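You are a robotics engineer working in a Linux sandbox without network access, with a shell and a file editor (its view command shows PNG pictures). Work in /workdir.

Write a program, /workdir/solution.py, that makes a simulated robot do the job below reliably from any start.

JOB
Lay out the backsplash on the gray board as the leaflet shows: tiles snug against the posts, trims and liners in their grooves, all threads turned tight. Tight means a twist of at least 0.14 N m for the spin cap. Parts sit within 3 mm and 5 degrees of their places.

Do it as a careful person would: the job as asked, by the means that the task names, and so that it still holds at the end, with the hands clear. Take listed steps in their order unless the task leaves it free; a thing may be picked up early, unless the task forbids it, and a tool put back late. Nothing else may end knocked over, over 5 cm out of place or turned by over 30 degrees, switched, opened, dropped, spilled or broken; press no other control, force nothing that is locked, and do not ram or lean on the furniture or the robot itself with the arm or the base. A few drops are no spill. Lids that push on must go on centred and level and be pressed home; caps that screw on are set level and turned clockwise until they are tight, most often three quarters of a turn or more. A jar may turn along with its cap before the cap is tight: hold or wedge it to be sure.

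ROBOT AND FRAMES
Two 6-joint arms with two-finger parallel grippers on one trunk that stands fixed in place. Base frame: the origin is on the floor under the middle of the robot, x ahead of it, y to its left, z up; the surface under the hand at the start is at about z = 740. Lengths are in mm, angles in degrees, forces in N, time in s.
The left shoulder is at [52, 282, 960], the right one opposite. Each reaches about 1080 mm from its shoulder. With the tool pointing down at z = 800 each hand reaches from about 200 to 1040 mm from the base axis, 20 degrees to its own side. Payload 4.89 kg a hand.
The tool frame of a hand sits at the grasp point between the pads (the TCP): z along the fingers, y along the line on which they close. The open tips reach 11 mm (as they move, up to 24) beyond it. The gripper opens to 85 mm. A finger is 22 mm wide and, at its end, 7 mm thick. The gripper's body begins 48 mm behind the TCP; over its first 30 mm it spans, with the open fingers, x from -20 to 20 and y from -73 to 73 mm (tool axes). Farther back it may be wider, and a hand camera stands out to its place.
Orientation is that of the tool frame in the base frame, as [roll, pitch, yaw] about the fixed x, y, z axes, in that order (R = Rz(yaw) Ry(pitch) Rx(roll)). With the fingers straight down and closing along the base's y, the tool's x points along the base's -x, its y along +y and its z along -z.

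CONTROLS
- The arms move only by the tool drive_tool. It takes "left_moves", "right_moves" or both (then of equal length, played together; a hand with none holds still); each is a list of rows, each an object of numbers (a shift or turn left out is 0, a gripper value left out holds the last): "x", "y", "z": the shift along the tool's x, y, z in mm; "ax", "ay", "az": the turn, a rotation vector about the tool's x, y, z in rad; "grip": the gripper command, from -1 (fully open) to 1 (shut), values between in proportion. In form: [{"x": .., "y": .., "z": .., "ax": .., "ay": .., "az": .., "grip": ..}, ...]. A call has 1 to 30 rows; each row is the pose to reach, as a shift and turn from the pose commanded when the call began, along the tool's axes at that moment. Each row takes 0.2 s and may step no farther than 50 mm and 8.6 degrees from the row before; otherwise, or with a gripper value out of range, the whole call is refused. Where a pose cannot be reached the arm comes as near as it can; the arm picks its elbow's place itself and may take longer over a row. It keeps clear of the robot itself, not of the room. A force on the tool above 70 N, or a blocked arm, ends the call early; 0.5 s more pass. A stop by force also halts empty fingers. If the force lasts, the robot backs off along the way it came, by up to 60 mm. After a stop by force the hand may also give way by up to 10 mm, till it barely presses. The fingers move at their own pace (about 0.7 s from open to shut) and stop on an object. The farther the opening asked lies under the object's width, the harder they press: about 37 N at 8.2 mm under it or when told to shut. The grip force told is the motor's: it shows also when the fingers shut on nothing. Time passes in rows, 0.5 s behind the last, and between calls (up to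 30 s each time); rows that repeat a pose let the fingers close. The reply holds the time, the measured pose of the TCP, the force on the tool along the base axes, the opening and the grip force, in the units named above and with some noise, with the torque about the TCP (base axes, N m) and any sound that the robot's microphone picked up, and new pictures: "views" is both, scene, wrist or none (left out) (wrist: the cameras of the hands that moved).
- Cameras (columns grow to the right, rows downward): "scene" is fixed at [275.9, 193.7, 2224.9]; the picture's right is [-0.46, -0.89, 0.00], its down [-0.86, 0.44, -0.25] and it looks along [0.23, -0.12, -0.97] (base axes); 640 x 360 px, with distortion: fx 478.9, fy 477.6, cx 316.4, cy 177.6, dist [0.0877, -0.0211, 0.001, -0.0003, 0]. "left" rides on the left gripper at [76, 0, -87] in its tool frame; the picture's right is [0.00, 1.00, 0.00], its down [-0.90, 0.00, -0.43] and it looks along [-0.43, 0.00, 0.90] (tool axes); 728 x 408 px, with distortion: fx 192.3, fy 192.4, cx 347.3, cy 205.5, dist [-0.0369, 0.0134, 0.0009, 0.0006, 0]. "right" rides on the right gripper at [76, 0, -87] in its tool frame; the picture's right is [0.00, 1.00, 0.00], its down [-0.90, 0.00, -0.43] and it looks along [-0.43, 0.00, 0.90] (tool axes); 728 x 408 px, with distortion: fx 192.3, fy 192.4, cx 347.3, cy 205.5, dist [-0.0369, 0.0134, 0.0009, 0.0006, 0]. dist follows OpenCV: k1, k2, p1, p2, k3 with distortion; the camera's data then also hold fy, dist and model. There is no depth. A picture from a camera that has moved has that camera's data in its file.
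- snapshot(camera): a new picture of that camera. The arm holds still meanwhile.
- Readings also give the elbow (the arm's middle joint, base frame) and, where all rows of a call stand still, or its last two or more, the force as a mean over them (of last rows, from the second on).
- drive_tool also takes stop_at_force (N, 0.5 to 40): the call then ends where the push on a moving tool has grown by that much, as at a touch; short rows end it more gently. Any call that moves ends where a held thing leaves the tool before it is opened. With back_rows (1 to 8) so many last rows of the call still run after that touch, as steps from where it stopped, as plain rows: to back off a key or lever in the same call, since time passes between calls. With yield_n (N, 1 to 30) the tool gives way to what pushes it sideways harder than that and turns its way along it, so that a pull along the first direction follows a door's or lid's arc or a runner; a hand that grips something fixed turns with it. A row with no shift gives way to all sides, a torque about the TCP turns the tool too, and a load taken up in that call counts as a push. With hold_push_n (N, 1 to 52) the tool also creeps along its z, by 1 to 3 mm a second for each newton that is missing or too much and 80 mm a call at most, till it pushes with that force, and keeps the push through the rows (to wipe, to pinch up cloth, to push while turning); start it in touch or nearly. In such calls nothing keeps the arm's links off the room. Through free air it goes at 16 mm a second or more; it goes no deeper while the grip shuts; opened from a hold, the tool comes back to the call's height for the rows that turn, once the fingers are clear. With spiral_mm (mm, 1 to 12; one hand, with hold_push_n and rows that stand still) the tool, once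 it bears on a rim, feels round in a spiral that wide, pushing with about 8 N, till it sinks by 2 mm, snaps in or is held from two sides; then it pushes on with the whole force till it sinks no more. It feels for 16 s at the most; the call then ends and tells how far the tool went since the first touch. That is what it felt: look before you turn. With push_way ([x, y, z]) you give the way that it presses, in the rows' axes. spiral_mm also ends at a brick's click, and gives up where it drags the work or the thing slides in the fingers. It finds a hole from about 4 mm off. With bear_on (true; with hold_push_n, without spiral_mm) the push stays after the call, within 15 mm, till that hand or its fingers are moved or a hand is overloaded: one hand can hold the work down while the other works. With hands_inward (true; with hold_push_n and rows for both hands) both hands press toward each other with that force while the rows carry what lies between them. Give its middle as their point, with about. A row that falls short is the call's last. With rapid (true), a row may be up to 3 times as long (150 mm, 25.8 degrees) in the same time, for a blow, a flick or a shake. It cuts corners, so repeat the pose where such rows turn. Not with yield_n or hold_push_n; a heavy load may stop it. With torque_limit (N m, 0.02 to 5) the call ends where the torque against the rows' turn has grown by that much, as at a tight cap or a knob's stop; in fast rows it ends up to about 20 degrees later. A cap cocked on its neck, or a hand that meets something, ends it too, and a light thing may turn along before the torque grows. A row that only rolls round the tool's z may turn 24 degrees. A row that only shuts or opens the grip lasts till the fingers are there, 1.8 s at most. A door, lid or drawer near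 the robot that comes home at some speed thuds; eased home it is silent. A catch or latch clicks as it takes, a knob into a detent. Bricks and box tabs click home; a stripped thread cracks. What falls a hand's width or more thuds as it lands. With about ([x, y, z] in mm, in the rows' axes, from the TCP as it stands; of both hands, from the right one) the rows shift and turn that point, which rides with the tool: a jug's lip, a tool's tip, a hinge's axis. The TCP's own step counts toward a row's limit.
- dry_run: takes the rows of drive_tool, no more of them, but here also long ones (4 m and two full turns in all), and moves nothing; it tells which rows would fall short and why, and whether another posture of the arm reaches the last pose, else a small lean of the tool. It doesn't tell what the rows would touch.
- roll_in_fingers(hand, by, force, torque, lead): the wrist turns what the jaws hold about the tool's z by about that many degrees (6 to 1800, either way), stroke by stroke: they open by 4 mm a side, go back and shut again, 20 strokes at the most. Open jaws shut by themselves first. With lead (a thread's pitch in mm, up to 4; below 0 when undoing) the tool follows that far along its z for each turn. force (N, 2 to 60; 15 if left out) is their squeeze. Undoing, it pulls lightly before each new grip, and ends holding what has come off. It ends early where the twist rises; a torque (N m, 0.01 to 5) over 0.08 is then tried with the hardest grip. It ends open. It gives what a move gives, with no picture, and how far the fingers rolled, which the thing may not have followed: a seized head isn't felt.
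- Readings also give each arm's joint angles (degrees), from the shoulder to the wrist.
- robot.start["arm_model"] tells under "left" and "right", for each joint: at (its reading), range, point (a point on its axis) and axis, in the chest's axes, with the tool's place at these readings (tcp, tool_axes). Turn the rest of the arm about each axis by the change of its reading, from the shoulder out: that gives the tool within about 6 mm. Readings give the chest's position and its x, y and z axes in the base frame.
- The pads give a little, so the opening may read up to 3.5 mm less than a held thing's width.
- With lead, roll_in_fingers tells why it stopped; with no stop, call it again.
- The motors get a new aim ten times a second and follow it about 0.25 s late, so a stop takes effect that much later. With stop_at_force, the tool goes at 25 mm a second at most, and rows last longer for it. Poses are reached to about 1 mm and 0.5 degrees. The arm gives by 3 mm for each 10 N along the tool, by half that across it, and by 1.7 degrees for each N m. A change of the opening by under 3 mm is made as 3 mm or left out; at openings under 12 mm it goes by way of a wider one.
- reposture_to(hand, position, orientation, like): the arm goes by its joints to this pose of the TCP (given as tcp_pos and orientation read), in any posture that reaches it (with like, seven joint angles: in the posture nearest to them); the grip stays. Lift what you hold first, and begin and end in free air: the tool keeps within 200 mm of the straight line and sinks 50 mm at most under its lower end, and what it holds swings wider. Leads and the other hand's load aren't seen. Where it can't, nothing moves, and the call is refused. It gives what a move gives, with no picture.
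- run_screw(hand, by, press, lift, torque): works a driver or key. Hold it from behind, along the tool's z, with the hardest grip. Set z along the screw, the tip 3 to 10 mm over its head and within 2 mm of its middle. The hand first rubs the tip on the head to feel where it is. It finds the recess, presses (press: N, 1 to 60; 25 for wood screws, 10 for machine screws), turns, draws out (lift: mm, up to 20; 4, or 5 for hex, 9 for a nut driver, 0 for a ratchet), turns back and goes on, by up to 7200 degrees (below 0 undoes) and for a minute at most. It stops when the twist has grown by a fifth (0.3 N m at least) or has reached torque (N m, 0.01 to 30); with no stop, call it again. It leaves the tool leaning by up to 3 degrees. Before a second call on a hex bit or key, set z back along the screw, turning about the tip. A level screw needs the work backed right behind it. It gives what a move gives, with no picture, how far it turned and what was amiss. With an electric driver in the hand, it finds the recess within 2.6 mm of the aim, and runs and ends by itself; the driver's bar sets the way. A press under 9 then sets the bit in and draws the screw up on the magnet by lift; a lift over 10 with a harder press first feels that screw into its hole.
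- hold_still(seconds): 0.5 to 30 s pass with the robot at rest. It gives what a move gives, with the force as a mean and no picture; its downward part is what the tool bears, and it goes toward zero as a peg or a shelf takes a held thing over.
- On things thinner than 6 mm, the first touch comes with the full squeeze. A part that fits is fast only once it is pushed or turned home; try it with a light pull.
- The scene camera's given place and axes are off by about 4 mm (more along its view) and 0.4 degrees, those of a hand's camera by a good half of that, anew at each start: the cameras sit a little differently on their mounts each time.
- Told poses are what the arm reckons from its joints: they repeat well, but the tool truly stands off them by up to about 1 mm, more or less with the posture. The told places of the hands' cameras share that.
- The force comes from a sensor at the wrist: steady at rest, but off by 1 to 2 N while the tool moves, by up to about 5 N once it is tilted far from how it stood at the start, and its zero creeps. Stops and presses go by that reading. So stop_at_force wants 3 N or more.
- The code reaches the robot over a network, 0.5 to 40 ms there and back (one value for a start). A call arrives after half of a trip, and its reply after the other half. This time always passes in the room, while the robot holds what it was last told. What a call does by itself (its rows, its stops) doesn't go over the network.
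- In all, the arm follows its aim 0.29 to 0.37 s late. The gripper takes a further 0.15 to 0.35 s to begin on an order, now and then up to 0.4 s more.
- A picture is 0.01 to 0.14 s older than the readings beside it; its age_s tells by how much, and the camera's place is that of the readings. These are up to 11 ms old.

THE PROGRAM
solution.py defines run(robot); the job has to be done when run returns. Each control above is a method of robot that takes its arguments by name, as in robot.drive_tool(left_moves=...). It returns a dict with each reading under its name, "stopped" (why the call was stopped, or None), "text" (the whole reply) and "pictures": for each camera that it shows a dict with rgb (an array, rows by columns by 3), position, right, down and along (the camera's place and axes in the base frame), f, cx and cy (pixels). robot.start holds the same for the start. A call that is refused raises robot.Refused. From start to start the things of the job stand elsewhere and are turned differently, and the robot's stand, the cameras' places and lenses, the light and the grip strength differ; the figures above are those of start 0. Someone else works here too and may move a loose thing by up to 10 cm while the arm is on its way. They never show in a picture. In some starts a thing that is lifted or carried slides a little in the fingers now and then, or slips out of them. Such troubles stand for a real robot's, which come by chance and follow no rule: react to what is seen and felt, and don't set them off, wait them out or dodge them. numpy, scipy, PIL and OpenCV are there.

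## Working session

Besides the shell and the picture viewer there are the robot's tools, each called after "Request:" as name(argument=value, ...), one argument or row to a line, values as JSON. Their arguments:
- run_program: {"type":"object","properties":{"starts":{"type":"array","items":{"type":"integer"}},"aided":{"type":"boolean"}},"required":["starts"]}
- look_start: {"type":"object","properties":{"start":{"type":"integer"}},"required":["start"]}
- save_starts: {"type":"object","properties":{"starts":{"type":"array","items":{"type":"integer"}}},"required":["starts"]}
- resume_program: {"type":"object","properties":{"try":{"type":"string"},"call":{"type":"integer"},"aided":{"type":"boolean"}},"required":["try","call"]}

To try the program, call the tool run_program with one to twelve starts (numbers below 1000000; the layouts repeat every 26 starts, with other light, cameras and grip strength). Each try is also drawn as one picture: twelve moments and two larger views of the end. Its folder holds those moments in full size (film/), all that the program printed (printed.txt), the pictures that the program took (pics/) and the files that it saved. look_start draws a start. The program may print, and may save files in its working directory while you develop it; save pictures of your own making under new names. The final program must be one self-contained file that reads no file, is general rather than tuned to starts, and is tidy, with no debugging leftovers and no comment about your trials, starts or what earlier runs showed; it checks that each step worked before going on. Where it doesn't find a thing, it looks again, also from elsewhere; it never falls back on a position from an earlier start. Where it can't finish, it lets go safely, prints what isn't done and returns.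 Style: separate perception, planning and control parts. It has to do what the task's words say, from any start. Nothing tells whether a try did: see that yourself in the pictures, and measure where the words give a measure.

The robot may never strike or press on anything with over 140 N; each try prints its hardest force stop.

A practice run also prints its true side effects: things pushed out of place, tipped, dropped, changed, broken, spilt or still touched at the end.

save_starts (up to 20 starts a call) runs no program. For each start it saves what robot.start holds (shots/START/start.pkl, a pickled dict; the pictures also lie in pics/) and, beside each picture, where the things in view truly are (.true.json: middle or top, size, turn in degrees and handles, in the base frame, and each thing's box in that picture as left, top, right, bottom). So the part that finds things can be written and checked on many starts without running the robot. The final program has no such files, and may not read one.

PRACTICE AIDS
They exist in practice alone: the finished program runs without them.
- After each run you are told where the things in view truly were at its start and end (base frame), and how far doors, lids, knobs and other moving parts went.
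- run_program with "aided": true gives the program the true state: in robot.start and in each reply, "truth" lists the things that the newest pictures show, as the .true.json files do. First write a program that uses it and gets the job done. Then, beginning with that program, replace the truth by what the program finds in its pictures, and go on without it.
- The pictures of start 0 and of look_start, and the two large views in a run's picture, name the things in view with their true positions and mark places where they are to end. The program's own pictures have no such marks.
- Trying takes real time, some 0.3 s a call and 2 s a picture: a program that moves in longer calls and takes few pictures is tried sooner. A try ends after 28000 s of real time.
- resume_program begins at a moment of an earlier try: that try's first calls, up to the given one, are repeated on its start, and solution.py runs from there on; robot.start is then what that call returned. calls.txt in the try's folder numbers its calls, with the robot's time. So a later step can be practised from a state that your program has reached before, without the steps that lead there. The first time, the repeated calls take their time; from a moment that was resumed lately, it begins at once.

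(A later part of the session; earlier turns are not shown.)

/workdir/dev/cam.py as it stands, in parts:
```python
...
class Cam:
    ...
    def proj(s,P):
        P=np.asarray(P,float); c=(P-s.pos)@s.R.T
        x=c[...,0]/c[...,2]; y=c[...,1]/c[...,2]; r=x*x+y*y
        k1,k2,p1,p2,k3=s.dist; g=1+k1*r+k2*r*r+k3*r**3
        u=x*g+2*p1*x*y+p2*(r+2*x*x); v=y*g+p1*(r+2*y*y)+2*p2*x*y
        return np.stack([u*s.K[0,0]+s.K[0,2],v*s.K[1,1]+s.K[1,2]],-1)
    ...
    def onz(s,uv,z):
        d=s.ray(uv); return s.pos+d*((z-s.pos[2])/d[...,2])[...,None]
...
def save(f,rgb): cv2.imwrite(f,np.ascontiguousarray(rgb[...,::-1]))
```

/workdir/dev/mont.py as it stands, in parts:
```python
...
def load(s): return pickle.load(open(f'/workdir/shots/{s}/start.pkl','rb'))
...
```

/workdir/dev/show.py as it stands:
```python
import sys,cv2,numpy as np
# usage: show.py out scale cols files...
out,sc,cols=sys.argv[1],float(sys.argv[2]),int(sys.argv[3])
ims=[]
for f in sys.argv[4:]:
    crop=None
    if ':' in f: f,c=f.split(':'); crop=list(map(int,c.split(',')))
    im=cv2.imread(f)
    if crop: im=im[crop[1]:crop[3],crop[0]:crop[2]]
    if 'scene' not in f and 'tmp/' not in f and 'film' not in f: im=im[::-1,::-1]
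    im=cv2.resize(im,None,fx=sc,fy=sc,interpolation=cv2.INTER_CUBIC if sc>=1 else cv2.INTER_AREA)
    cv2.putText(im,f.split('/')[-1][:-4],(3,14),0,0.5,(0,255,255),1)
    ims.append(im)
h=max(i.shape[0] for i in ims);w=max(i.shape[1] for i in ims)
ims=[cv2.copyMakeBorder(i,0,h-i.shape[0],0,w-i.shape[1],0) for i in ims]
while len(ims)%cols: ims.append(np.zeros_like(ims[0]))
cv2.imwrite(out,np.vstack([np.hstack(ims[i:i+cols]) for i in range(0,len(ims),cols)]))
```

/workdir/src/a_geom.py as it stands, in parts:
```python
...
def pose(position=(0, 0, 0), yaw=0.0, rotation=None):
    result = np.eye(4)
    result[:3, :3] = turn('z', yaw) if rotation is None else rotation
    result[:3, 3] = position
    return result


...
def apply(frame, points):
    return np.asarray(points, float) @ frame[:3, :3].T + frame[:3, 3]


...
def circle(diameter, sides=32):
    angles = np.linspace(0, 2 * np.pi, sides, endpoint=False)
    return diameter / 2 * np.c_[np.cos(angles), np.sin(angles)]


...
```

Request:
run_program(
  starts=[26,13,14,35,24,30,2,34,31,19,11,17],
  aided=true,
)

```text
start 26: the program ran to its end; ended at 17 s after 17 calls; force stops 0; side effects: none; picture: runs/008_start26/film.png
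truly, at the start (base frame, mm): leveling post middle [655.0, 512.0, 758.0], turned -70.0 degrees; leveling post middle [734.0, 496.0, 758.0], turned 127.0 degrees; leveling post middle [819.0, 488.0, 758.0], turned -54.0 degrees; teal glazed tile middle [672.0, 360.0, 746.0], turned -90.0 degrees; white glazed tile middle [748.0, -267.0, 746.0], turned 88.0 degrees; white glazed tile middle [496.0, 253.0, 746.0], turned 21.0 degrees; yellow glazed tile middle [676.0, -253.0, 746.0], turned -85.0 degrees; white glazed tile middle [842.0, 346.0, 746.0], turned 64.0 degrees; yellow glazed tile middle [614.0, -415.0, 746.0], turned 134.0 degrees; teal glazed tile middle [749.0, 355.0, 746.0], turned -82.0 degrees; teal glazed tile middle [891.0, -295.0, 746.0], turned -82.0 degrees; brass edge trim middle [822.0, 14.0, 752.0], turned -85.0 degrees; pencil liner middle [911.0, 141.0, 752.0], turned -99.0 degrees; short end trim middle [930.0, 453.0, 752.0], turned -168.0 degrees; pencil liner middle [901.0, -96.0, 752.0], turned -100.0 degrees; short end trim middle [1031.0, -158.0, 752.0], turned 11.0 degrees
truly, at the end (base frame, mm): leveling post middle [655.0, 512.0, 758.0], turned -70.0 degrees; leveling post middle [734.0, 496.0, 758.0], turned 127.0 degrees; leveling post middle [819.0, 488.0, 758.0], turned -54.0 degrees; teal glazed tile middle [672.0, 360.0, 746.0], turned -90.0 degrees; white glazed tile middle [748.0, -267.0, 746.0], turned 88.0 degrees; white glazed tile middle [496.0, 253.0, 746.0], turned 21.0 degrees; yellow glazed tile middle [676.0, -253.0, 746.0], turned -85.0 degrees; white glazed tile middle [842.0, 346.0, 746.0], turned 64.0 degrees; yellow glazed tile middle [614.0, -415.0, 746.0], turned 134.0 degrees; teal glazed tile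 middle [749.0, 355.0, 746.0], turned -82.0 degrees; teal glazed tile middle [891.0, -295.0, 746.0], turned -82.0 degrees; brass edge trim middle [822.0, 14.0, 752.0], turned -85.0 degrees; pencil liner middle [911.0, 141.0, 752.0], turned -99.0 degrees; short end trim middle [930.0, 453.0, 752.0], turned -168.0 degrees; pencil liner middle [901.0, -96.0, 752.0], turned -100.0 degrees; short end trim middle [1031.0, -158.0, 752.0], turned 11.0 degrees

start 13: the program ran to its end; ended at 16 s after 17 calls; force stops 0; side effects: none; picture: runs/008_start13/film.png
truly, at the start (base frame, mm): leveling post middle [553.0, 525.0, 758.0], turned -161.0 degrees; leveling post middle [587.0, 420.0, 758.0], turned 97.0 degrees; leveling post middle [764.0, 576.0, 758.0], turned -157.0 degrees; teal glazed tile middle [652.0, 421.0, 746.0], turned -91.0 degrees; white glazed tile middle [679.0, -356.0, 746.0], turned -88.0 degrees; white glazed tile middle [451.0, 442.0, 746.0], turned -73.0 degrees; yellow glazed tile middle [708.0, -197.0, 746.0], turned -84.0 degrees; white glazed tile middle [853.0, 411.0, 746.0], turned -94.0 degrees; yellow glazed tile middle [463.0, -120.0, 746.0], turned -118.0 degrees; teal glazed tile middle [738.0, 433.0, 746.0], turned -102.0 degrees; teal glazed tile middle [820.0, -270.0, 746.0], turned -101.0 degrees; brass edge trim middle [837.0, 71.0, 752.0], turned -92.0 degrees; pencil liner middle [895.0, 240.0, 752.0], turned -102.0 degrees; short end trim middle [1016.0, 402.0, 752.0], turned -164.0 degrees; pencil liner middle [888.0, -45.0, 752.0], turned -95.0 degrees; short end trim middle [994.0, -261.0, 752.0], turned -141.0 degrees
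truly, at the end (base frame, mm): leveling post middle [553.0, 525.0, 758.0], turned -161.0 degrees; leveling post middle [587.0, 420.0, 758.0], turned 97.0 degrees; leveling post middle [764.0, 576.0, 758.0], turned -157.0 degrees; teal glazed tile middle [652.0, 421.0, 746.0], turned -91.0 degrees; white glazed tile middle [679.0, -356.0, 746.0], turned -88.0 degrees; yellow glazed tile middle [708.0, -197.0, 746.0], turned -84.0 degrees; white glazed tile middle [853.0, 411.0, 746.0], turned -94.0 degrees; yellow glazed tile middle [463.0, -120.0, 746.0], turned -118.0 degrees; teal glazed tile middle [738.0, 433.0, 746.0], turned -102.0 degrees; teal glazed tile middle [820.0, -270.0, 746.0], turned -101.0 degrees; brass edge trim middle [837.0, 71.0, 752.0], turned -92.0 degrees; pencil liner middle [895.0, 240.0, 752.0], turned -102.0 degrees; short end trim middle [1016.0, 402.0, 752.0], turned -164.0 degrees; pencil liner middle [888.0, -45.0, 752.0], turned -95.0 degrees; short end trim middle [994.0, -261.0, 752.0], turned -141.0 degrees; spin cap middle [598.0, -262.0, 753.0], turned 136.0 degrees

start 14: the program ran to its end; ended at 17 s after 17 calls; force stops 0; side effects: none; picture: runs/008_start14/film.png
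truly, at the start (base frame, mm): leveling post middle [567.0, 348.0, 758.0], turned -172.0 degrees; leveling post middle [778.0, 353.0, 758.0], turned 127.0 degrees; leveling post middle [882.0, 391.0, 758.0], turned -47.0 degrees; teal glazed tile middle [674.0, 244.0, 746.0], turned -99.0 degrees; white glazed tile middle [740.0, -377.0, 746.0], turned -87.0 degrees; white glazed tile middle [529.0, 110.0, 746.0], turned -85.0 degrees; yellow glazed tile middle [638.0, -343.0, 746.0], turned 37.0 degrees; white glazed tile middle [875.0, 233.0, 746.0], turned -85.0 degrees; yellow glazed tile middle [489.0, -329.0, 746.0], turned -102.0 degrees; teal glazed tile middle [776.0, 260.0, 746.0], turned -82.0 degrees; teal glazed tile middle [852.0, -379.0, 746.0], turned -113.0 degrees; brass edge trim middle [822.0, -86.0, 752.0], turned -85.0 degrees; pencil liner middle [937.0, -13.0, 752.0], turned -86.0 degrees; short end trim middle [1053.0, 263.0, 752.0], turned -53.0 degrees; pencil liner middle [888.0, -159.0, 752.0], turned -95.0 degrees; short end trim middle [934.0, -454.0, 752.0], turned 88.0 degrees
truly, at the end (base frame, mm): leveling post middle [567.0, 348.0, 758.0], turned -172.0 degrees; leveling post middle [778.0, 353.0, 758.0], turned 127.0 degrees; leveling post middle [882.0, 391.0, 758.0], turned -47.0 degrees; teal glazed tile middle [674.0, 244.0, 746.0], turned -99.0 degrees; white glazed tile middle [740.0, -377.0, 746.0], turned -87.0 degrees; white glazed tile middle [529.0, 110.0, 746.0], turned -85.0 degrees; yellow glazed tile middle [638.0, -343.0, 746.0], turned 37.0 degrees; white glazed tile middle [875.0, 233.0, 746.0], turned -85.0 degrees; yellow glazed tile middle [489.0, -329.0, 746.0], turned -102.0 degrees; teal glazed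 tile middle [776.0, 260.0, 746.0], turned -82.0 degrees; teal glazed tile middle [852.0, -379.0, 746.0], turned -113.0 degrees; brass edge trim middle [822.0, -86.0, 752.0], turned -85.0 degrees; pencil liner middle [937.0, -13.0, 752.0], turned -86.0 degrees; short end trim middle [1053.0, 263.0, 752.0], turned -53.0 degrees; pencil liner middle [888.0, -159.0, 752.0], turned -95.0 degrees; short end trim middle [934.0, -454.0, 752.0], turned 88.0 degrees

start 35: the program ran to its end; ended at 17 s after 17 calls; force stops 0; side effects: none; picture: runs/008_start35/film.png
truly, at the start (base frame, mm): leveling post middle [662.0, 460.0, 758.0], turned -106.0 degrees; leveling post middle [801.0, 462.0, 758.0], turned 17.0 degrees; leveling post middle [903.0, 450.0, 758.0], turned -24.0 degrees; teal glazed tile middle [731.0, 377.0, 746.0], turned -85.0 degrees; white glazed tile middle [809.0, -259.0, 746.0], turned -101.0 degrees; white glazed tile middle [530.0, 302.0, 746.0], turned 123.0 degrees; yellow glazed tile middle [715.0, -322.0, 746.0], turned -106.0 degrees; white glazed tile middle [915.0, 348.0, 746.0], turned 89.0 degrees; yellow glazed tile middle [577.0, -298.0, 746.0], turned 152.0 degrees; teal glazed tile middle [828.0, 369.0, 746.0], turned -75.0 degrees; teal glazed tile middle [917.0, -282.0, 746.0], turned 90.0 degrees; brass edge trim middle [864.0, 26.0, 752.0], turned -94.0 degrees; pencil liner middle [935.0, 160.0, 752.0], turned -90.0 degrees; short end trim middle [1016.0, 416.0, 752.0], turned -136.0 degrees; pencil liner middle [911.0, -103.0, 752.0], turned -87.0 degrees; short end trim middle [1068.0, -354.0, 752.0], turned -17.0 degrees
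truly, at the end (base frame, mm): leveling post middle [662.0, 460.0, 758.0], turned -106.0 degrees; leveling post middle [801.0, 462.0, 758.0], turned 17.0 degrees; leveling post middle [903.0, 450.0, 758.0], turned -24.0 degrees; teal glazed tile middle [731.0, 377.0, 746.0], turned -85.0 degrees; white glazed tile middle [809.0, -259.0, 746.0], turned -101.0 degrees; white glazed tile middle [530.0, 302.0, 746.0], turned 123.0 degrees; yellow glazed tile middle [715.0, -322.0, 746.0], turned -106.0 degrees; white glazed tile middle [915.0, 348.0, 746.0], turned 89.0 degrees; yellow glazed tile middle [577.0, -298.0, 746.0], turned 152.0 degrees; teal glazed tile middle [828.0, 369.0, 746.0], turned -75.0 degrees; teal glazed tile middle [917.0, -282.0, 746.0], turned 90.0 degrees; brass edge trim middle [864.0, 26.0, 752.0], turned -94.0 degrees; pencil liner middle [935.0, 160.0, 752.0], turned -90.0 degrees; short end trim middle [1016.0, 416.0, 752.0], turned -136.0 degrees; pencil liner middle [911.0, -103.0, 752.0], turned -87.0 degrees; short end trim middle [1068.0, -354.0, 752.0], turned -17.0 degrees

start 24: the program ran to its end; ended at 17 s after 17 calls; force stops 0; side effects: none; picture: runs/008_start24/film.png
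truly, at the start (base frame, mm): leveling post middle [667.0, 342.0, 758.0], turned 153.0 degrees; leveling post middle [710.0, 419.0, 758.0], turned -1.0 degrees; leveling post middle [888.0, 320.0, 758.0], turned -144.0 degrees; teal glazed tile middle [631.0, 229.0, 746.0], turned -88.0 degrees; white glazed tile middle [640.0, -413.0, 746.0], turned -115.0 degrees; white glazed tile middle [504.0, 260.0, 746.0], turned -127.0 degrees; yellow glazed tile middle [639.0, -597.0, 746.0], turned -126.0 degrees; white glazed tile middle [779.0, 239.0, 746.0], turned -84.0 degrees; yellow glazed tile middle [469.0, -514.0, 746.0], turned 119.0 degrees; teal glazed tile middle [704.0, 210.0, 746.0], turned -90.0 degrees; teal glazed tile middle [790.0, -433.0, 746.0], turned -25.0 degrees; brass edge trim middle [785.0, -84.0, 752.0], turned -96.0 degrees; pencil liner middle [842.0, 52.0, 752.0], turned -91.0 degrees; short end trim middle [975.0, 190.0, 752.0], turned 127.0 degrees; pencil liner middle [845.0, -207.0, 752.0], turned -85.0 degrees; short end trim middle [846.0, -596.0, 752.0], turned -151.0 degrees
truly, at the end (base frame, mm): leveling post middle [667.0, 342.0, 758.0], turned 153.0 degrees; leveling post middle [710.0, 419.0, 758.0], turned -1.0 degrees; leveling post middle [888.0, 320.0, 758.0], turned -144.0 degrees; teal glazed tile middle [631.0, 229.0, 746.0], turned -88.0 degrees; white glazed tile middle [640.0, -413.0, 746.0], turned -115.0 degrees; white glazed tile middle [504.0, 260.0, 746.0], turned -127.0 degrees; yellow glazed tile middle [639.0, -597.0, 746.0], turned -126.0 degrees; white glazed tile middle [779.0, 239.0, 746.0], turned -84.0 degrees; yellow glazed tile middle [469.0, -514.0, 746.0], turned 119.0 degrees; teal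 glazed tile middle [704.0, 210.0, 746.0], turned -90.0 degrees; teal glazed tile middle [790.0, -433.0, 746.0], turned -25.0 degrees; brass edge trim middle [785.0, -84.0, 752.0], turned -96.0 degrees; pencil liner middle [842.0, 52.0, 752.0], turned -91.0 degrees; short end trim middle [975.0, 190.0, 752.0], turned 127.0 degrees; pencil liner middle [845.0, -207.0, 752.0], turned -85.0 degrees; short end trim middle [846.0, -596.0, 752.0], turned -151.0 degrees

start 30: the program ran to its end; ended at 17 s after 17 calls; force stops 0; side effects: none; picture: runs/008_start30/film.png
truly, at the start (base frame, mm): leveling post middle [539.0, 524.0, 758.0], turned -174.0 degrees; leveling post middle [660.0, 538.0, 758.0], turned 149.0 degrees; leveling post middle [948.0, 505.0, 758.0], turned 46.0 degrees; teal glazed tile middle [633.0, 385.0, 746.0], turned -89.0 degrees; white glazed tile middle [693.0, -294.0, 746.0], turned -85.0 degrees; white glazed tile middle [505.0, 418.0, 746.0], turned 146.0 degrees; yellow glazed tile middle [600.0, -276.0, 746.0], turned -75.0 degrees; white glazed tile middle [812.0, 370.0, 746.0], turned -123.0 degrees; yellow glazed tile middle [465.0, -175.0, 746.0], turned -143.0 degrees; teal glazed tile middle [704.0, 393.0, 746.0], turned -95.0 degrees; teal glazed tile middle [792.0, -277.0, 746.0], turned -177.0 degrees; brass edge trim middle [782.0, 11.0, 752.0], turned -87.0 degrees; pencil liner middle [843.0, 160.0, 752.0], turned -100.0 degrees; short end trim middle [841.0, 478.0, 752.0], turned 2.0 degrees; pencil liner middle [868.0, -58.0, 752.0], turned -94.0 degrees; short end trim middle [847.0, -435.0, 752.0], turned 108.0 degrees
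truly, at the end (base frame, mm): leveling post middle [539.0, 524.0, 758.0], turned -174.0 degrees; leveling post middle [660.0, 538.0, 758.0], turned 149.0 degrees; leveling post middle [948.0, 505.0, 758.0], turned 46.0 degrees; teal glazed tile middle [633.0, 385.0, 746.0], turned -89.0 degrees; white glazed tile middle [693.0, -294.0, 746.0], turned -85.0 degrees; white glazed tile middle [505.0, 418.0, 746.0], turned 146.0 degrees; yellow glazed tile middle [600.0, -276.0, 746.0], turned -75.0 degrees; white glazed tile middle [812.0, 370.0, 746.0], turned -123.0 degrees; yellow glazed tile middle [465.0, -175.0, 746.0], turned -143.0 degrees; teal glazed tile middle [704.0, 393.0, 746.0], turned -95.0 degrees; teal glazed tile middle [792.0, -277.0, 746.0], turned -177.0 degrees; brass edge trim middle [782.0, 11.0, 752.0], turned -87.0 degrees; pencil liner middle [843.0, 160.0, 752.0], turned -100.0 degrees; short end trim middle [841.0, 478.0, 752.0], turned 2.0 degrees; pencil liner middle [868.0, -58.0, 752.0], turned -94.0 degrees; short end trim middle [847.0, -435.0, 752.0], turned 108.0 degrees

start 2: the program ran to its end; ended at 16 s after 17 calls; force stops 0; side effects: none; picture: runs/008_start2/film.png
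truly, at the start (base frame, mm): leveling post middle [651.0, 522.0, 758.0], turned 120.0 degrees; leveling post middle [798.0, 572.0, 758.0], turned 93.0 degrees; leveling post middle [898.0, 459.0, 758.0], turned -28.0 degrees; teal glazed tile middle [714.0, 401.0, 746.0], turned -85.0 degrees; white glazed tile middle [803.0, -281.0, 746.0], turned -101.0 degrees; white glazed tile middle [470.0, 306.0, 746.0], turned 73.0 degrees; yellow glazed tile middle [723.0, -246.0, 746.0], turned -94.0 degrees; white glazed tile middle [894.0, 359.0, 746.0], turned -109.0 degrees; yellow glazed tile middle [586.0, -228.0, 746.0], turned -82.0 degrees; teal glazed tile middle [791.0, 373.0, 746.0], turned -93.0 degrees; teal glazed tile middle [942.0, -266.0, 746.0], turned -84.0 degrees; brass edge trim middle [849.0, 26.0, 752.0], turned -88.0 degrees; pencil liner middle [900.0, 176.0, 752.0], turned -85.0 degrees; short end trim middle [967.0, 345.0, 752.0], turned -90.0 degrees; pencil liner middle [919.0, -80.0, 752.0], turned -87.0 degrees; short end trim middle [1024.0, -398.0, 752.0], turned -92.0 degrees
truly, at the end (base frame, mm): leveling post middle [651.0, 522.0, 758.0], turned 120.0 degrees; leveling post middle [798.0, 572.0, 758.0], turned 93.0 degrees; leveling post middle [898.0, 459.0, 758.0], turned -28.0 degrees; teal glazed tile middle [714.0, 401.0, 746.0], turned -85.0 degrees; white glazed tile middle [803.0, -281.0, 746.0], turned -101.0 degrees; white glazed tile middle [470.0, 306.0, 746.0], turned 73.0 degrees; yellow glazed tile middle [723.0, -246.0, 746.0], turned -94.0 degrees; white glazed tile middle [894.0, 359.0, 746.0], turned -109.0 degrees; yellow glazed tile middle [586.0, -228.0, 746.0], turned -82.0 degrees; teal glazed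 tile middle [791.0, 373.0, 746.0], turned -93.0 degrees; teal glazed tile middle [942.0, -266.0, 746.0], turned -84.0 degrees; brass edge trim middle [849.0, 26.0, 752.0], turned -88.0 degrees; pencil liner middle [900.0, 176.0, 752.0], turned -85.0 degrees; short end trim middle [967.0, 345.0, 752.0], turned -90.0 degrees; pencil liner middle [919.0, -80.0, 752.0], turned -87.0 degrees; short end trim middle [1024.0, -398.0, 752.0], turned -92.0 degrees

start 34: the program ran to its end; ended at 18 s after 17 calls; force stops 0; side effects: none; picture: runs/008_start34/film.png
truly, at the start (base frame, mm): leveling post middle [777.0, 432.0, 758.0], turned -156.0 degrees; leveling post middle [735.0, 524.0, 758.0], turned 1.0 degrees; leveling post middle [862.0, 499.0, 758.0], turned -68.0 degrees; teal glazed tile middle [612.0, 453.0, 746.0], turned -68.0 degrees; white glazed tile middle [801.0, -285.0, 746.0], turned -93.0 degrees; white glazed tile middle [496.0, 252.0, 746.0], turned -170.0 degrees; yellow glazed tile middle [700.0, -254.0, 746.0], turned -104.0 degrees; white glazed tile middle [897.0, 395.0, 746.0], turned -99.0 degrees; yellow glazed tile middle [491.0, -277.0, 746.0], turned -178.0 degrees; teal glazed tile middle [717.0, 330.0, 746.0], turned -96.0 degrees; teal glazed tile middle [900.0, -383.0, 746.0], turned 115.0 degrees; brass edge trim middle [852.0, 24.0, 752.0], turned -90.0 degrees; pencil liner middle [918.0, 150.0, 752.0], turned -97.0 degrees; short end trim middle [1012.0, 379.0, 752.0], turned -96.0 degrees; pencil liner middle [925.0, -71.0, 752.0], turned -96.0 degrees; short end trim middle [1033.0, -327.0, 752.0], turned 68.0 degrees
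truly, at the end (base frame, mm): leveling post middle [777.0, 432.0, 758.0], turned -156.0 degrees; leveling post middle [735.0, 524.0, 758.0], turned 1.0 degrees; leveling post middle [862.0, 499.0, 758.0], turned -68.0 degrees; teal glazed tile middle [612.0, 453.0, 746.0], turned -68.0 degrees; white glazed tile middle [801.0, -285.0, 746.0], turned -93.0 degrees; white glazed tile middle [496.0, 252.0, 746.0], turned -170.0 degrees; yellow glazed tile middle [700.0, -254.0, 746.0], turned -104.0 degrees; white glazed tile middle [897.0, 395.0, 746.0], turned -99.0 degrees; yellow glazed tile middle [491.0, -277.0, 746.0], turned -178.0 degrees; teal glazed tile middle [717.0, 330.0, 746.0], turned -96.0 degrees; teal glazed tile middle [900.0, -383.0, 746.0], turned 115.0 degrees; brass edge trim middle [852.0, 24.0, 752.0], turned -90.0 degrees; pencil liner middle [918.0, 150.0, 752.0], turned -97.0 degrees; short end trim middle [1012.0, 379.0, 752.0], turned -96.0 degrees; pencil liner middle [925.0, -71.0, 752.0], turned -96.0 degrees; short end trim middle [1033.0, -327.0, 752.0], turned 68.0 degrees

start 31: the program ran to its end; ended at 18 s after 17 calls; force stops 0; side effects: none; picture: runs/008_start31/film.png
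truly, at the start (base frame, mm): leveling post middle [638.0, 390.0, 758.0], turned -119.0 degrees; leveling post middle [809.0, 529.0, 758.0], turned 20.0 degrees; leveling post middle [882.0, 506.0, 758.0], turned -69.0 degrees; teal glazed tile middle [727.0, 333.0, 746.0], turned -99.0 degrees; white glazed tile middle [805.0, -253.0, 746.0], turned -79.0 degrees; white glazed tile middle [508.0, 316.0, 746.0], turned 173.0 degrees; yellow glazed tile middle [722.0, -257.0, 746.0], turned -83.0 degrees; white glazed tile middle [882.0, 380.0, 746.0], turned -91.0 degrees; yellow glazed tile middle [563.0, -273.0, 746.0], turned 98.0 degrees; teal glazed tile middle [804.0, 375.0, 746.0], turned -88.0 degrees; teal glazed tile middle [880.0, -309.0, 746.0], turned -90.0 degrees; brass edge trim middle [851.0, 22.0, 752.0], turned -88.0 degrees; pencil liner middle [949.0, 166.0, 752.0], turned 100.0 degrees; short end trim middle [1012.0, 361.0, 752.0], turned 154.0 degrees; pencil liner middle [952.0, -102.0, 752.0], turned -95.0 degrees; short end trim middle [1026.0, -286.0, 752.0], turned -106.0 degrees
truly, at the end (base frame, mm): leveling post middle [638.0, 390.0, 758.0], turned -119.0 degrees; leveling post middle [809.0, 529.0, 758.0], turned 20.0 degrees; leveling post middle [882.0, 506.0, 758.0], turned -69.0 degrees; teal glazed tile middle [727.0, 333.0, 746.0], turned -99.0 degrees; white glazed tile middle [805.0, -253.0, 746.0], turned -79.0 degrees; white glazed tile middle [508.0, 316.0, 746.0], turned 173.0 degrees; yellow glazed tile middle [722.0, -257.0, 746.0], turned -83.0 degrees; white glazed tile middle [882.0, 380.0, 746.0], turned -91.0 degrees; yellow glazed tile middle [563.0, -273.0, 746.0], turned 98.0 degrees; teal glazed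 tile middle [804.0, 375.0, 746.0], turned -88.0 degrees; teal glazed tile middle [880.0, -309.0, 746.0], turned -90.0 degrees; brass edge trim middle [851.0, 22.0, 752.0], turned -88.0 degrees; pencil liner middle [949.0, 166.0, 752.0], turned 100.0 degrees; short end trim middle [1012.0, 361.0, 752.0], turned 154.0 degrees; pencil liner middle [952.0, -102.0, 752.0], turned -95.0 degrees; short end trim middle [1026.0, -286.0, 752.0], turned -106.0 degrees

start 19: the program ran to its end; ended at 17 s after 17 calls; force stops 0; side effects: none; picture: runs/008_start19/film.png
truly, at the start (base frame, mm): leveling post middle [724.0, 483.0, 758.0], turned 78.0 degrees; leveling post middle [932.0, 521.0, 758.0], turned 171.0 degrees; leveling post middle [858.0, 450.0, 758.0], turned 80.0 degrees; teal glazed tile middle [674.0, 374.0, 746.0], turned -92.0 degrees; white glazed tile middle [752.0, -301.0, 746.0], turned -80.0 degrees; white glazed tile middle [493.0, 295.0, 746.0], turned -104.0 degrees; yellow glazed tile middle [675.0, -284.0, 746.0], turned -86.0 degrees; white glazed tile middle [854.0, 361.0, 746.0], turned -89.0 degrees; yellow glazed tile middle [571.0, -257.0, 746.0], turned -3.0 degrees; teal glazed tile middle [752.0, 361.0, 746.0], turned -90.0 degrees; teal glazed tile middle [845.0, -251.0, 746.0], turned -65.0 degrees; brass edge trim middle [827.0, 89.0, 752.0], turned 83.0 degrees; pencil liner middle [899.0, 179.0, 752.0], turned -83.0 degrees; short end trim middle [917.0, 362.0, 752.0], turned -95.0 degrees; pencil liner middle [895.0, -63.0, 752.0], turned -96.0 degrees; short end trim middle [1072.0, -241.0, 752.0], turned 26.0 degrees
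truly, at the end (base frame, mm): leveling post middle [724.0, 483.0, 758.0], turned 78.0 degrees; leveling post middle [932.0, 521.0, 758.0], turned 171.0 degrees; leveling post middle [858.0, 450.0, 758.0], turned 80.0 degrees; teal glazed tile middle [674.0, 374.0, 746.0], turned -92.0 degrees; white glazed tile middle [752.0, -301.0, 746.0], turned -80.0 degrees; white glazed tile middle [493.0, 295.0, 746.0], turned -104.0 degrees; yellow glazed tile middle [675.0, -284.0, 746.0], turned -86.0 degrees; white glazed tile middle [854.0, 361.0, 746.0], turned -89.0 degrees; yellow glazed tile middle [571.0, -257.0, 746.0], turned -3.0 degrees; teal glazed tile middle [752.0, 361.0, 746.0], turned -90.0 degrees; teal glazed tile middle [845.0, -251.0, 746.0], turned -65.0 degrees; brass edge trim middle [827.0, 89.0, 752.0], turned 83.0 degrees; pencil liner middle [899.0, 179.0, 752.0], turned -83.0 degrees; short end trim middle [917.0, 362.0, 752.0], turned -95.0 degrees; pencil liner middle [895.0, -63.0, 752.0], turned -96.0 degrees; short end trim middle [1072.0, -241.0, 752.0], turned 26.0 degrees

start 11: the program ran to its end; ended at 17 s after 17 calls; force stops 0; side effects: none; picture: runs/008_start11/film.png
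truly, at the start (base frame, mm): leveling post middle [678.0, 504.0, 758.0], turned 171.0 degrees; leveling post middle [834.0, 488.0, 758.0], turned -92.0 degrees; leveling post middle [905.0, 476.0, 758.0], turned -76.0 degrees; teal glazed tile middle [726.0, 377.0, 746.0], turned -76.0 degrees; white glazed tile middle [793.0, -246.0, 746.0], turned -93.0 degrees; white glazed tile middle [543.0, 337.0, 746.0], turned 114.0 degrees; yellow glazed tile middle [713.0, -253.0, 746.0], turned -90.0 degrees; white glazed tile middle [879.0, 338.0, 746.0], turned -84.0 degrees; yellow glazed tile middle [569.0, -229.0, 746.0], turned 164.0 degrees; teal glazed tile middle [804.0, 360.0, 746.0], turned -90.0 degrees; teal glazed tile middle [883.0, -341.0, 746.0], turned 179.0 degrees; brass edge trim middle [898.0, 57.0, 752.0], turned -92.0 degrees; pencil liner middle [943.0, 170.0, 752.0], turned -86.0 degrees; short end trim middle [997.0, 326.0, 752.0], turned -21.0 degrees; pencil liner middle [846.0, 46.0, 752.0], turned -91.0 degrees; short end trim middle [917.0, -244.0, 752.0], turned -20.0 degrees
truly, at the end (base frame, mm): leveling post middle [678.0, 504.0, 758.0], turned 171.0 degrees; leveling post middle [834.0, 488.0, 758.0], turned -92.0 degrees; leveling post middle [905.0, 476.0, 758.0], turned -76.0 degrees; teal glazed tile middle [726.0, 377.0, 746.0], turned -76.0 degrees; white glazed tile middle [793.0, -246.0, 746.0], turned -93.0 degrees; white glazed tile middle [543.0, 337.0, 746.0], turned 114.0 degrees; yellow glazed tile middle [713.0, -253.0, 746.0], turned -90.0 degrees; white glazed tile middle [879.0, 338.0, 746.0], turned -84.0 degrees; yellow glazed tile middle [569.0, -229.0, 746.0], turned 164.0 degrees; teal glazed tile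 middle [804.0, 360.0, 746.0], turned -90.0 degrees; teal glazed tile middle [883.0, -341.0, 746.0], turned 179.0 degrees; brass edge trim middle [898.0, 57.0, 752.0], turned -92.0 degrees; pencil liner middle [943.0, 170.0, 752.0], turned -86.0 degrees; short end trim middle [997.0, 326.0, 752.0], turned -21.0 degrees; pencil liner middle [846.0, 46.0, 752.0], turned -91.0 degrees; short end trim middle [917.0, -244.0, 752.0], turned -20.0 degrees

start 17: the program ran to its end; ended at 17 s after 17 calls; force stops 0; side effects: none; picture: runs/008_start17/film.png
truly, at the start (base frame, mm): leveling post middle [660.0, 411.0, 758.0], turned -72.0 degrees; leveling post middle [733.0, 467.0, 758.0], turned -35.0 degrees; leveling post middle [875.0, 401.0, 758.0], turned -157.0 degrees; teal glazed tile middle [666.0, 299.0, 746.0], turned 88.0 degrees; white glazed tile middle [754.0, -371.0, 746.0], turned -91.0 degrees; white glazed tile middle [528.0, 254.0, 746.0], turned 29.0 degrees; yellow glazed tile middle [668.0, -327.0, 746.0], turned -102.0 degrees; white glazed tile middle [826.0, 286.0, 746.0], turned -98.0 degrees; yellow glazed tile middle [535.0, -206.0, 746.0], turned -86.0 degrees; teal glazed tile middle [747.0, 277.0, 746.0], turned -87.0 degrees; teal glazed tile middle [855.0, -304.0, 746.0], turned 8.0 degrees; brass edge trim middle [845.0, -30.0, 752.0], turned -93.0 degrees; pencil liner middle [922.0, 53.0, 752.0], turned 89.0 degrees; short end trim middle [910.0, 314.0, 752.0], turned -126.0 degrees; pencil liner middle [885.0, -130.0, 752.0], turned -90.0 degrees; short end trim middle [1073.0, -326.0, 752.0], turned 15.0 degrees
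truly, at the end (base frame, mm): leveling post middle [660.0, 411.0, 758.0], turned -72.0 degrees; leveling post middle [733.0, 467.0, 758.0], turned -35.0 degrees; leveling post middle [875.0, 401.0, 758.0], turned -157.0 degrees; teal glazed tile middle [666.0, 299.0, 746.0], turned 88.0 degrees; white glazed tile middle [754.0, -371.0, 746.0], turned -91.0 degrees; white glazed tile middle [528.0, 254.0, 746.0], turned 29.0 degrees; yellow glazed tile middle [668.0, -327.0, 746.0], turned -102.0 degrees; white glazed tile middle [826.0, 286.0, 746.0], turned -98.0 degrees; yellow glazed tile middle [535.0, -206.0, 746.0], turned -86.0 degrees; teal glazed tile middle [747.0, 277.0, 746.0], turned -87.0 degrees; teal glazed tile middle [855.0, -304.0, 746.0], turned 8.0 degrees; brass edge trim middle [845.0, -30.0, 752.0], turned -93.0 degrees; pencil liner middle [922.0, 53.0, 752.0], turned 89.0 degrees; short end trim middle [910.0, 314.0, 752.0], turned -126.0 degrees; pencil liner middle [885.0, -130.0, 752.0], turned -90.0 degrees; short end trim middle [1073.0, -326.0, 752.0], turned 15.0 degrees
```

```bash
cd /workdir
cat > dev/col.py <<'E'
import sys,glob; sys.path.insert(0,'/workdir/dev')
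exec(open('/workdir/src/a_geom.py').read())
from cam import *
import collections
np.set_printoptions(precision=2,suppress=True,linewidth=200)
D=collections.defaultdict(list)
for d in sorted(glob.glob('/workdir/runs/008_*')):
    tabs=[]
    for n in [f'sv{k}' for k in range(6)]+['mid']:
        r=pickle.load(open(f'{d}/snap_{n}.pkl','rb'));h=list(r['pictures'])[0];c=Cam(r['pictures'][h])
        uv=np.stack(np.meshgrid(np.arange(0,728,4),np.arange(0,230,4)),-1).reshape(-1,2);W=c.onz(uv,740)
        ok=(abs(W[:,1])<480)&(W[:,0]>350)&(W[:,0]<1050)
        px=c.rgb[uv[ok,1],uv[ok,0]].astype(float); q=np.log(px[:,0]/px[:,2].clip(1));px=px[(q>.35)&(q<1.1)&(px[:,0]>px[:,1]*1.15)]
        tab=np.median(px,0);tabs.append(tab)
        def add(k,P):
            p=c.proj(P).round().astype(int);ok=(p[:,0]>=0)&(p[:,0]<728)&(p[:,1]>=0)&(p[:,1]<228)&((P-c.pos)@c.R[2]>50)&(np.linalg.norm(P-c.pos,axis=1)<520)
            D[k]+=list(np.c_[c.rgb[p[ok,1],p[ok,0]],np.tile(tab,(ok.sum(),1))])
        D['table']+=list(np.c_[px[::20],np.tile(tab,(len(px[::20]),1))])
        rng=np.random.default_rng(0)
        for t in r['truth']:
            F=pose(t['centre'],t['yaw']);k=t['name'].split()[0];s=np.array(t['size'])
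            if k=='leveling':P=rng.uniform(-1,1,(40,3))*[10,10,0]+[0,0,-15]
            elif k=='spin':P=rng.uniform(-1,1,(40,3))*[9,9,0]+[0,0,-5]
            elif 'tile' in t['name']:P=rng.uniform(-1,1,(40,3))*[42,18,0]+[0,0,6]
            else:P=rng.uniform(-1,1,(80,3))*[s[0]/2-8,1.5,6]
            add(k,apply(F,P))
    print(d[-7:],np.array(tabs).astype(int).tolist())
img=np.full((900,1500,3),255,np.uint8)
cols={'table':(140,90,50),'leveling':(0,0,255),'spin':(255,0,0),'teal':(0,180,160),'white':(150,150,150),'yellow':(255,200,0),'brass':(120,140,0),'short':(0,160,0),'pencil':(0,0,0)}
for k,v in D.items():
    v=np.array(v);L=np.log((v[:,:3]+8)/(v[:,3:]+8));f=np.c_[L[:,0]-L[:,1],L[:,2]-L[:,1],L[:,1]]
    print(k,len(v),np.percentile(f,[2,15,50,85,98],axis=0).T.round(2).tolist())
    for a,b,l in f[np.random.permutation(len(f))[:2500]]:
        cv2.circle(img,(int(400+a*250),int(400-b*250)),1,cols[k],-1);cv2.circle(img,(int(1150+b*250),int(400-l*250)),1,cols[k],-1)
save('/workdir/tmp/a.png',img)
E
python3 dev/col.py
```

```text
start11 [[110, 79, 54], [128, 93, 65], [108, 78, 53], [122, 89, 62], [97, 70, 47], [122, 90, 62], [109, 78, 53]]
start13 [[116, 84, 58], [111, 79, 54], [109, 78, 54], [103, 74, 51], [92, 66, 46], [93, 66, 45], [120, 86, 59]]
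start14 [[122, 91, 63], [111, 78, 51], [114, 84, 58], [120, 86, 58], [106, 78, 54], [95, 66, 43], [114, 83, 55]]
start17 [[142, 102, 70], [125, 89, 60], [124, 90, 62], [122, 87, 59], [116, 84, 58], [102, 73, 49], [139, 98, 65]]
start19 [[127, 93, 69], [120, 89, 66], [115, 83, 61], [118, 88, 66], [102, 75, 55], [106, 79, 59], [119, 86, 62]]
_start2 [[150, 114, 84], [134, 97, 69], [135, 101, 75], [154, 113, 81], [115, 86, 63], [136, 100, 73], [137, 102, 75]]
start24 [[191, 144, 103], [157, 117, 82], [181, 137, 97], [149, 110, 76], [174, 130, 92], [152, 112, 77], [167, 121, 82]]
start26 [[107, 81, 59], [105, 79, 55], [106, 81, 59], [123, 94, 67], [88, 67, 49], [102, 77, 54], [110, 84, 60]]
start30 [[163, 127, 95], [162, 117, 81], [135, 105, 78], [164, 120, 84], [130, 102, 75], [135, 99, 69], [136, 104, 75]]
start31 [[120, 84, 53], [130, 89, 55], [136, 96, 61], [134, 92, 58], [115, 81, 52], [119, 82, 52], [124, 86, 54]]
start34 [[139, 94, 60], [171, 117, 76], [139, 94, 60], [170, 116, 76], [121, 81, 52], [152, 104, 69], [145, 97, 62]]
start35 [[171, 124, 85], [142, 105, 72], [176, 126, 86], [144, 106, 74], [130, 93, 64], [127, 93, 65], [170, 121, 82]]
table 18243 [[-0.1, -0.03, -0.0, 0.02, 0.04], [-0.21, -0.03, 0.0, 0.03, 0.09], [-0.45, -0.16, 0.0, 0.1, 0.53]]
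leveling 2952 [[-1.03, -0.86, -0.75, -0.63, -0.55], [0.7, 0.77, 0.82, 0.89, 0.98], [-0.78, -0.5, -0.28, -0.08, 0.12]]
teal 3289 [[-0.92, -0.87, -0.79, -0.69, -0.6], [0.21, 0.23, 0.25, 0.27, 0.29], [0.13, 0.21, 0.34, 0.49, 0.56]]
white 2541 [[-0.36, -0.28, -0.25, -0.23, -0.22], [0.18, 0.2, 0.23, 0.3, 0.34], [0.59, 0.71, 0.82, 0.94, 1.05]]
yellow 2183 [[-0.29, -0.15, -0.07, -0.03, -0.01], [-0.54, -0.48, -0.38, -0.13, -0.0], [0.49, 0.54, 0.6, 0.71, 0.81]]
brass 2283 [[-0.17, -0.08, -0.02, 0.05, 0.22], [-1.32, -0.6, -0.48, -0.33, -0.14], [-0.87, -0.29, 0.23, 0.63, 0.82]]
pencil 2885 [[-0.32, -0.29, -0.25, -0.22, -0.16], [0.19, 0.24, 0.27, 0.31, 0.34], [-0.82, -0.55, -0.35, 0.0, 0.26]]
short 1547 [[-0.23, -0.08, -0.01, 0.18, 0.29], [-1.42, -0.9, -0.48, -0.34, -0.2], [-0.83, -0.48, 0.27, 0.52, 0.67]]
spin 1 [[0.96, 0.96, 0.96, 0.96, 0.96], [0.02, 0.02, 0.02, 0.02, 0.02], [-0.81, -0.81, -0.81, -0.81, -0.81]]
```

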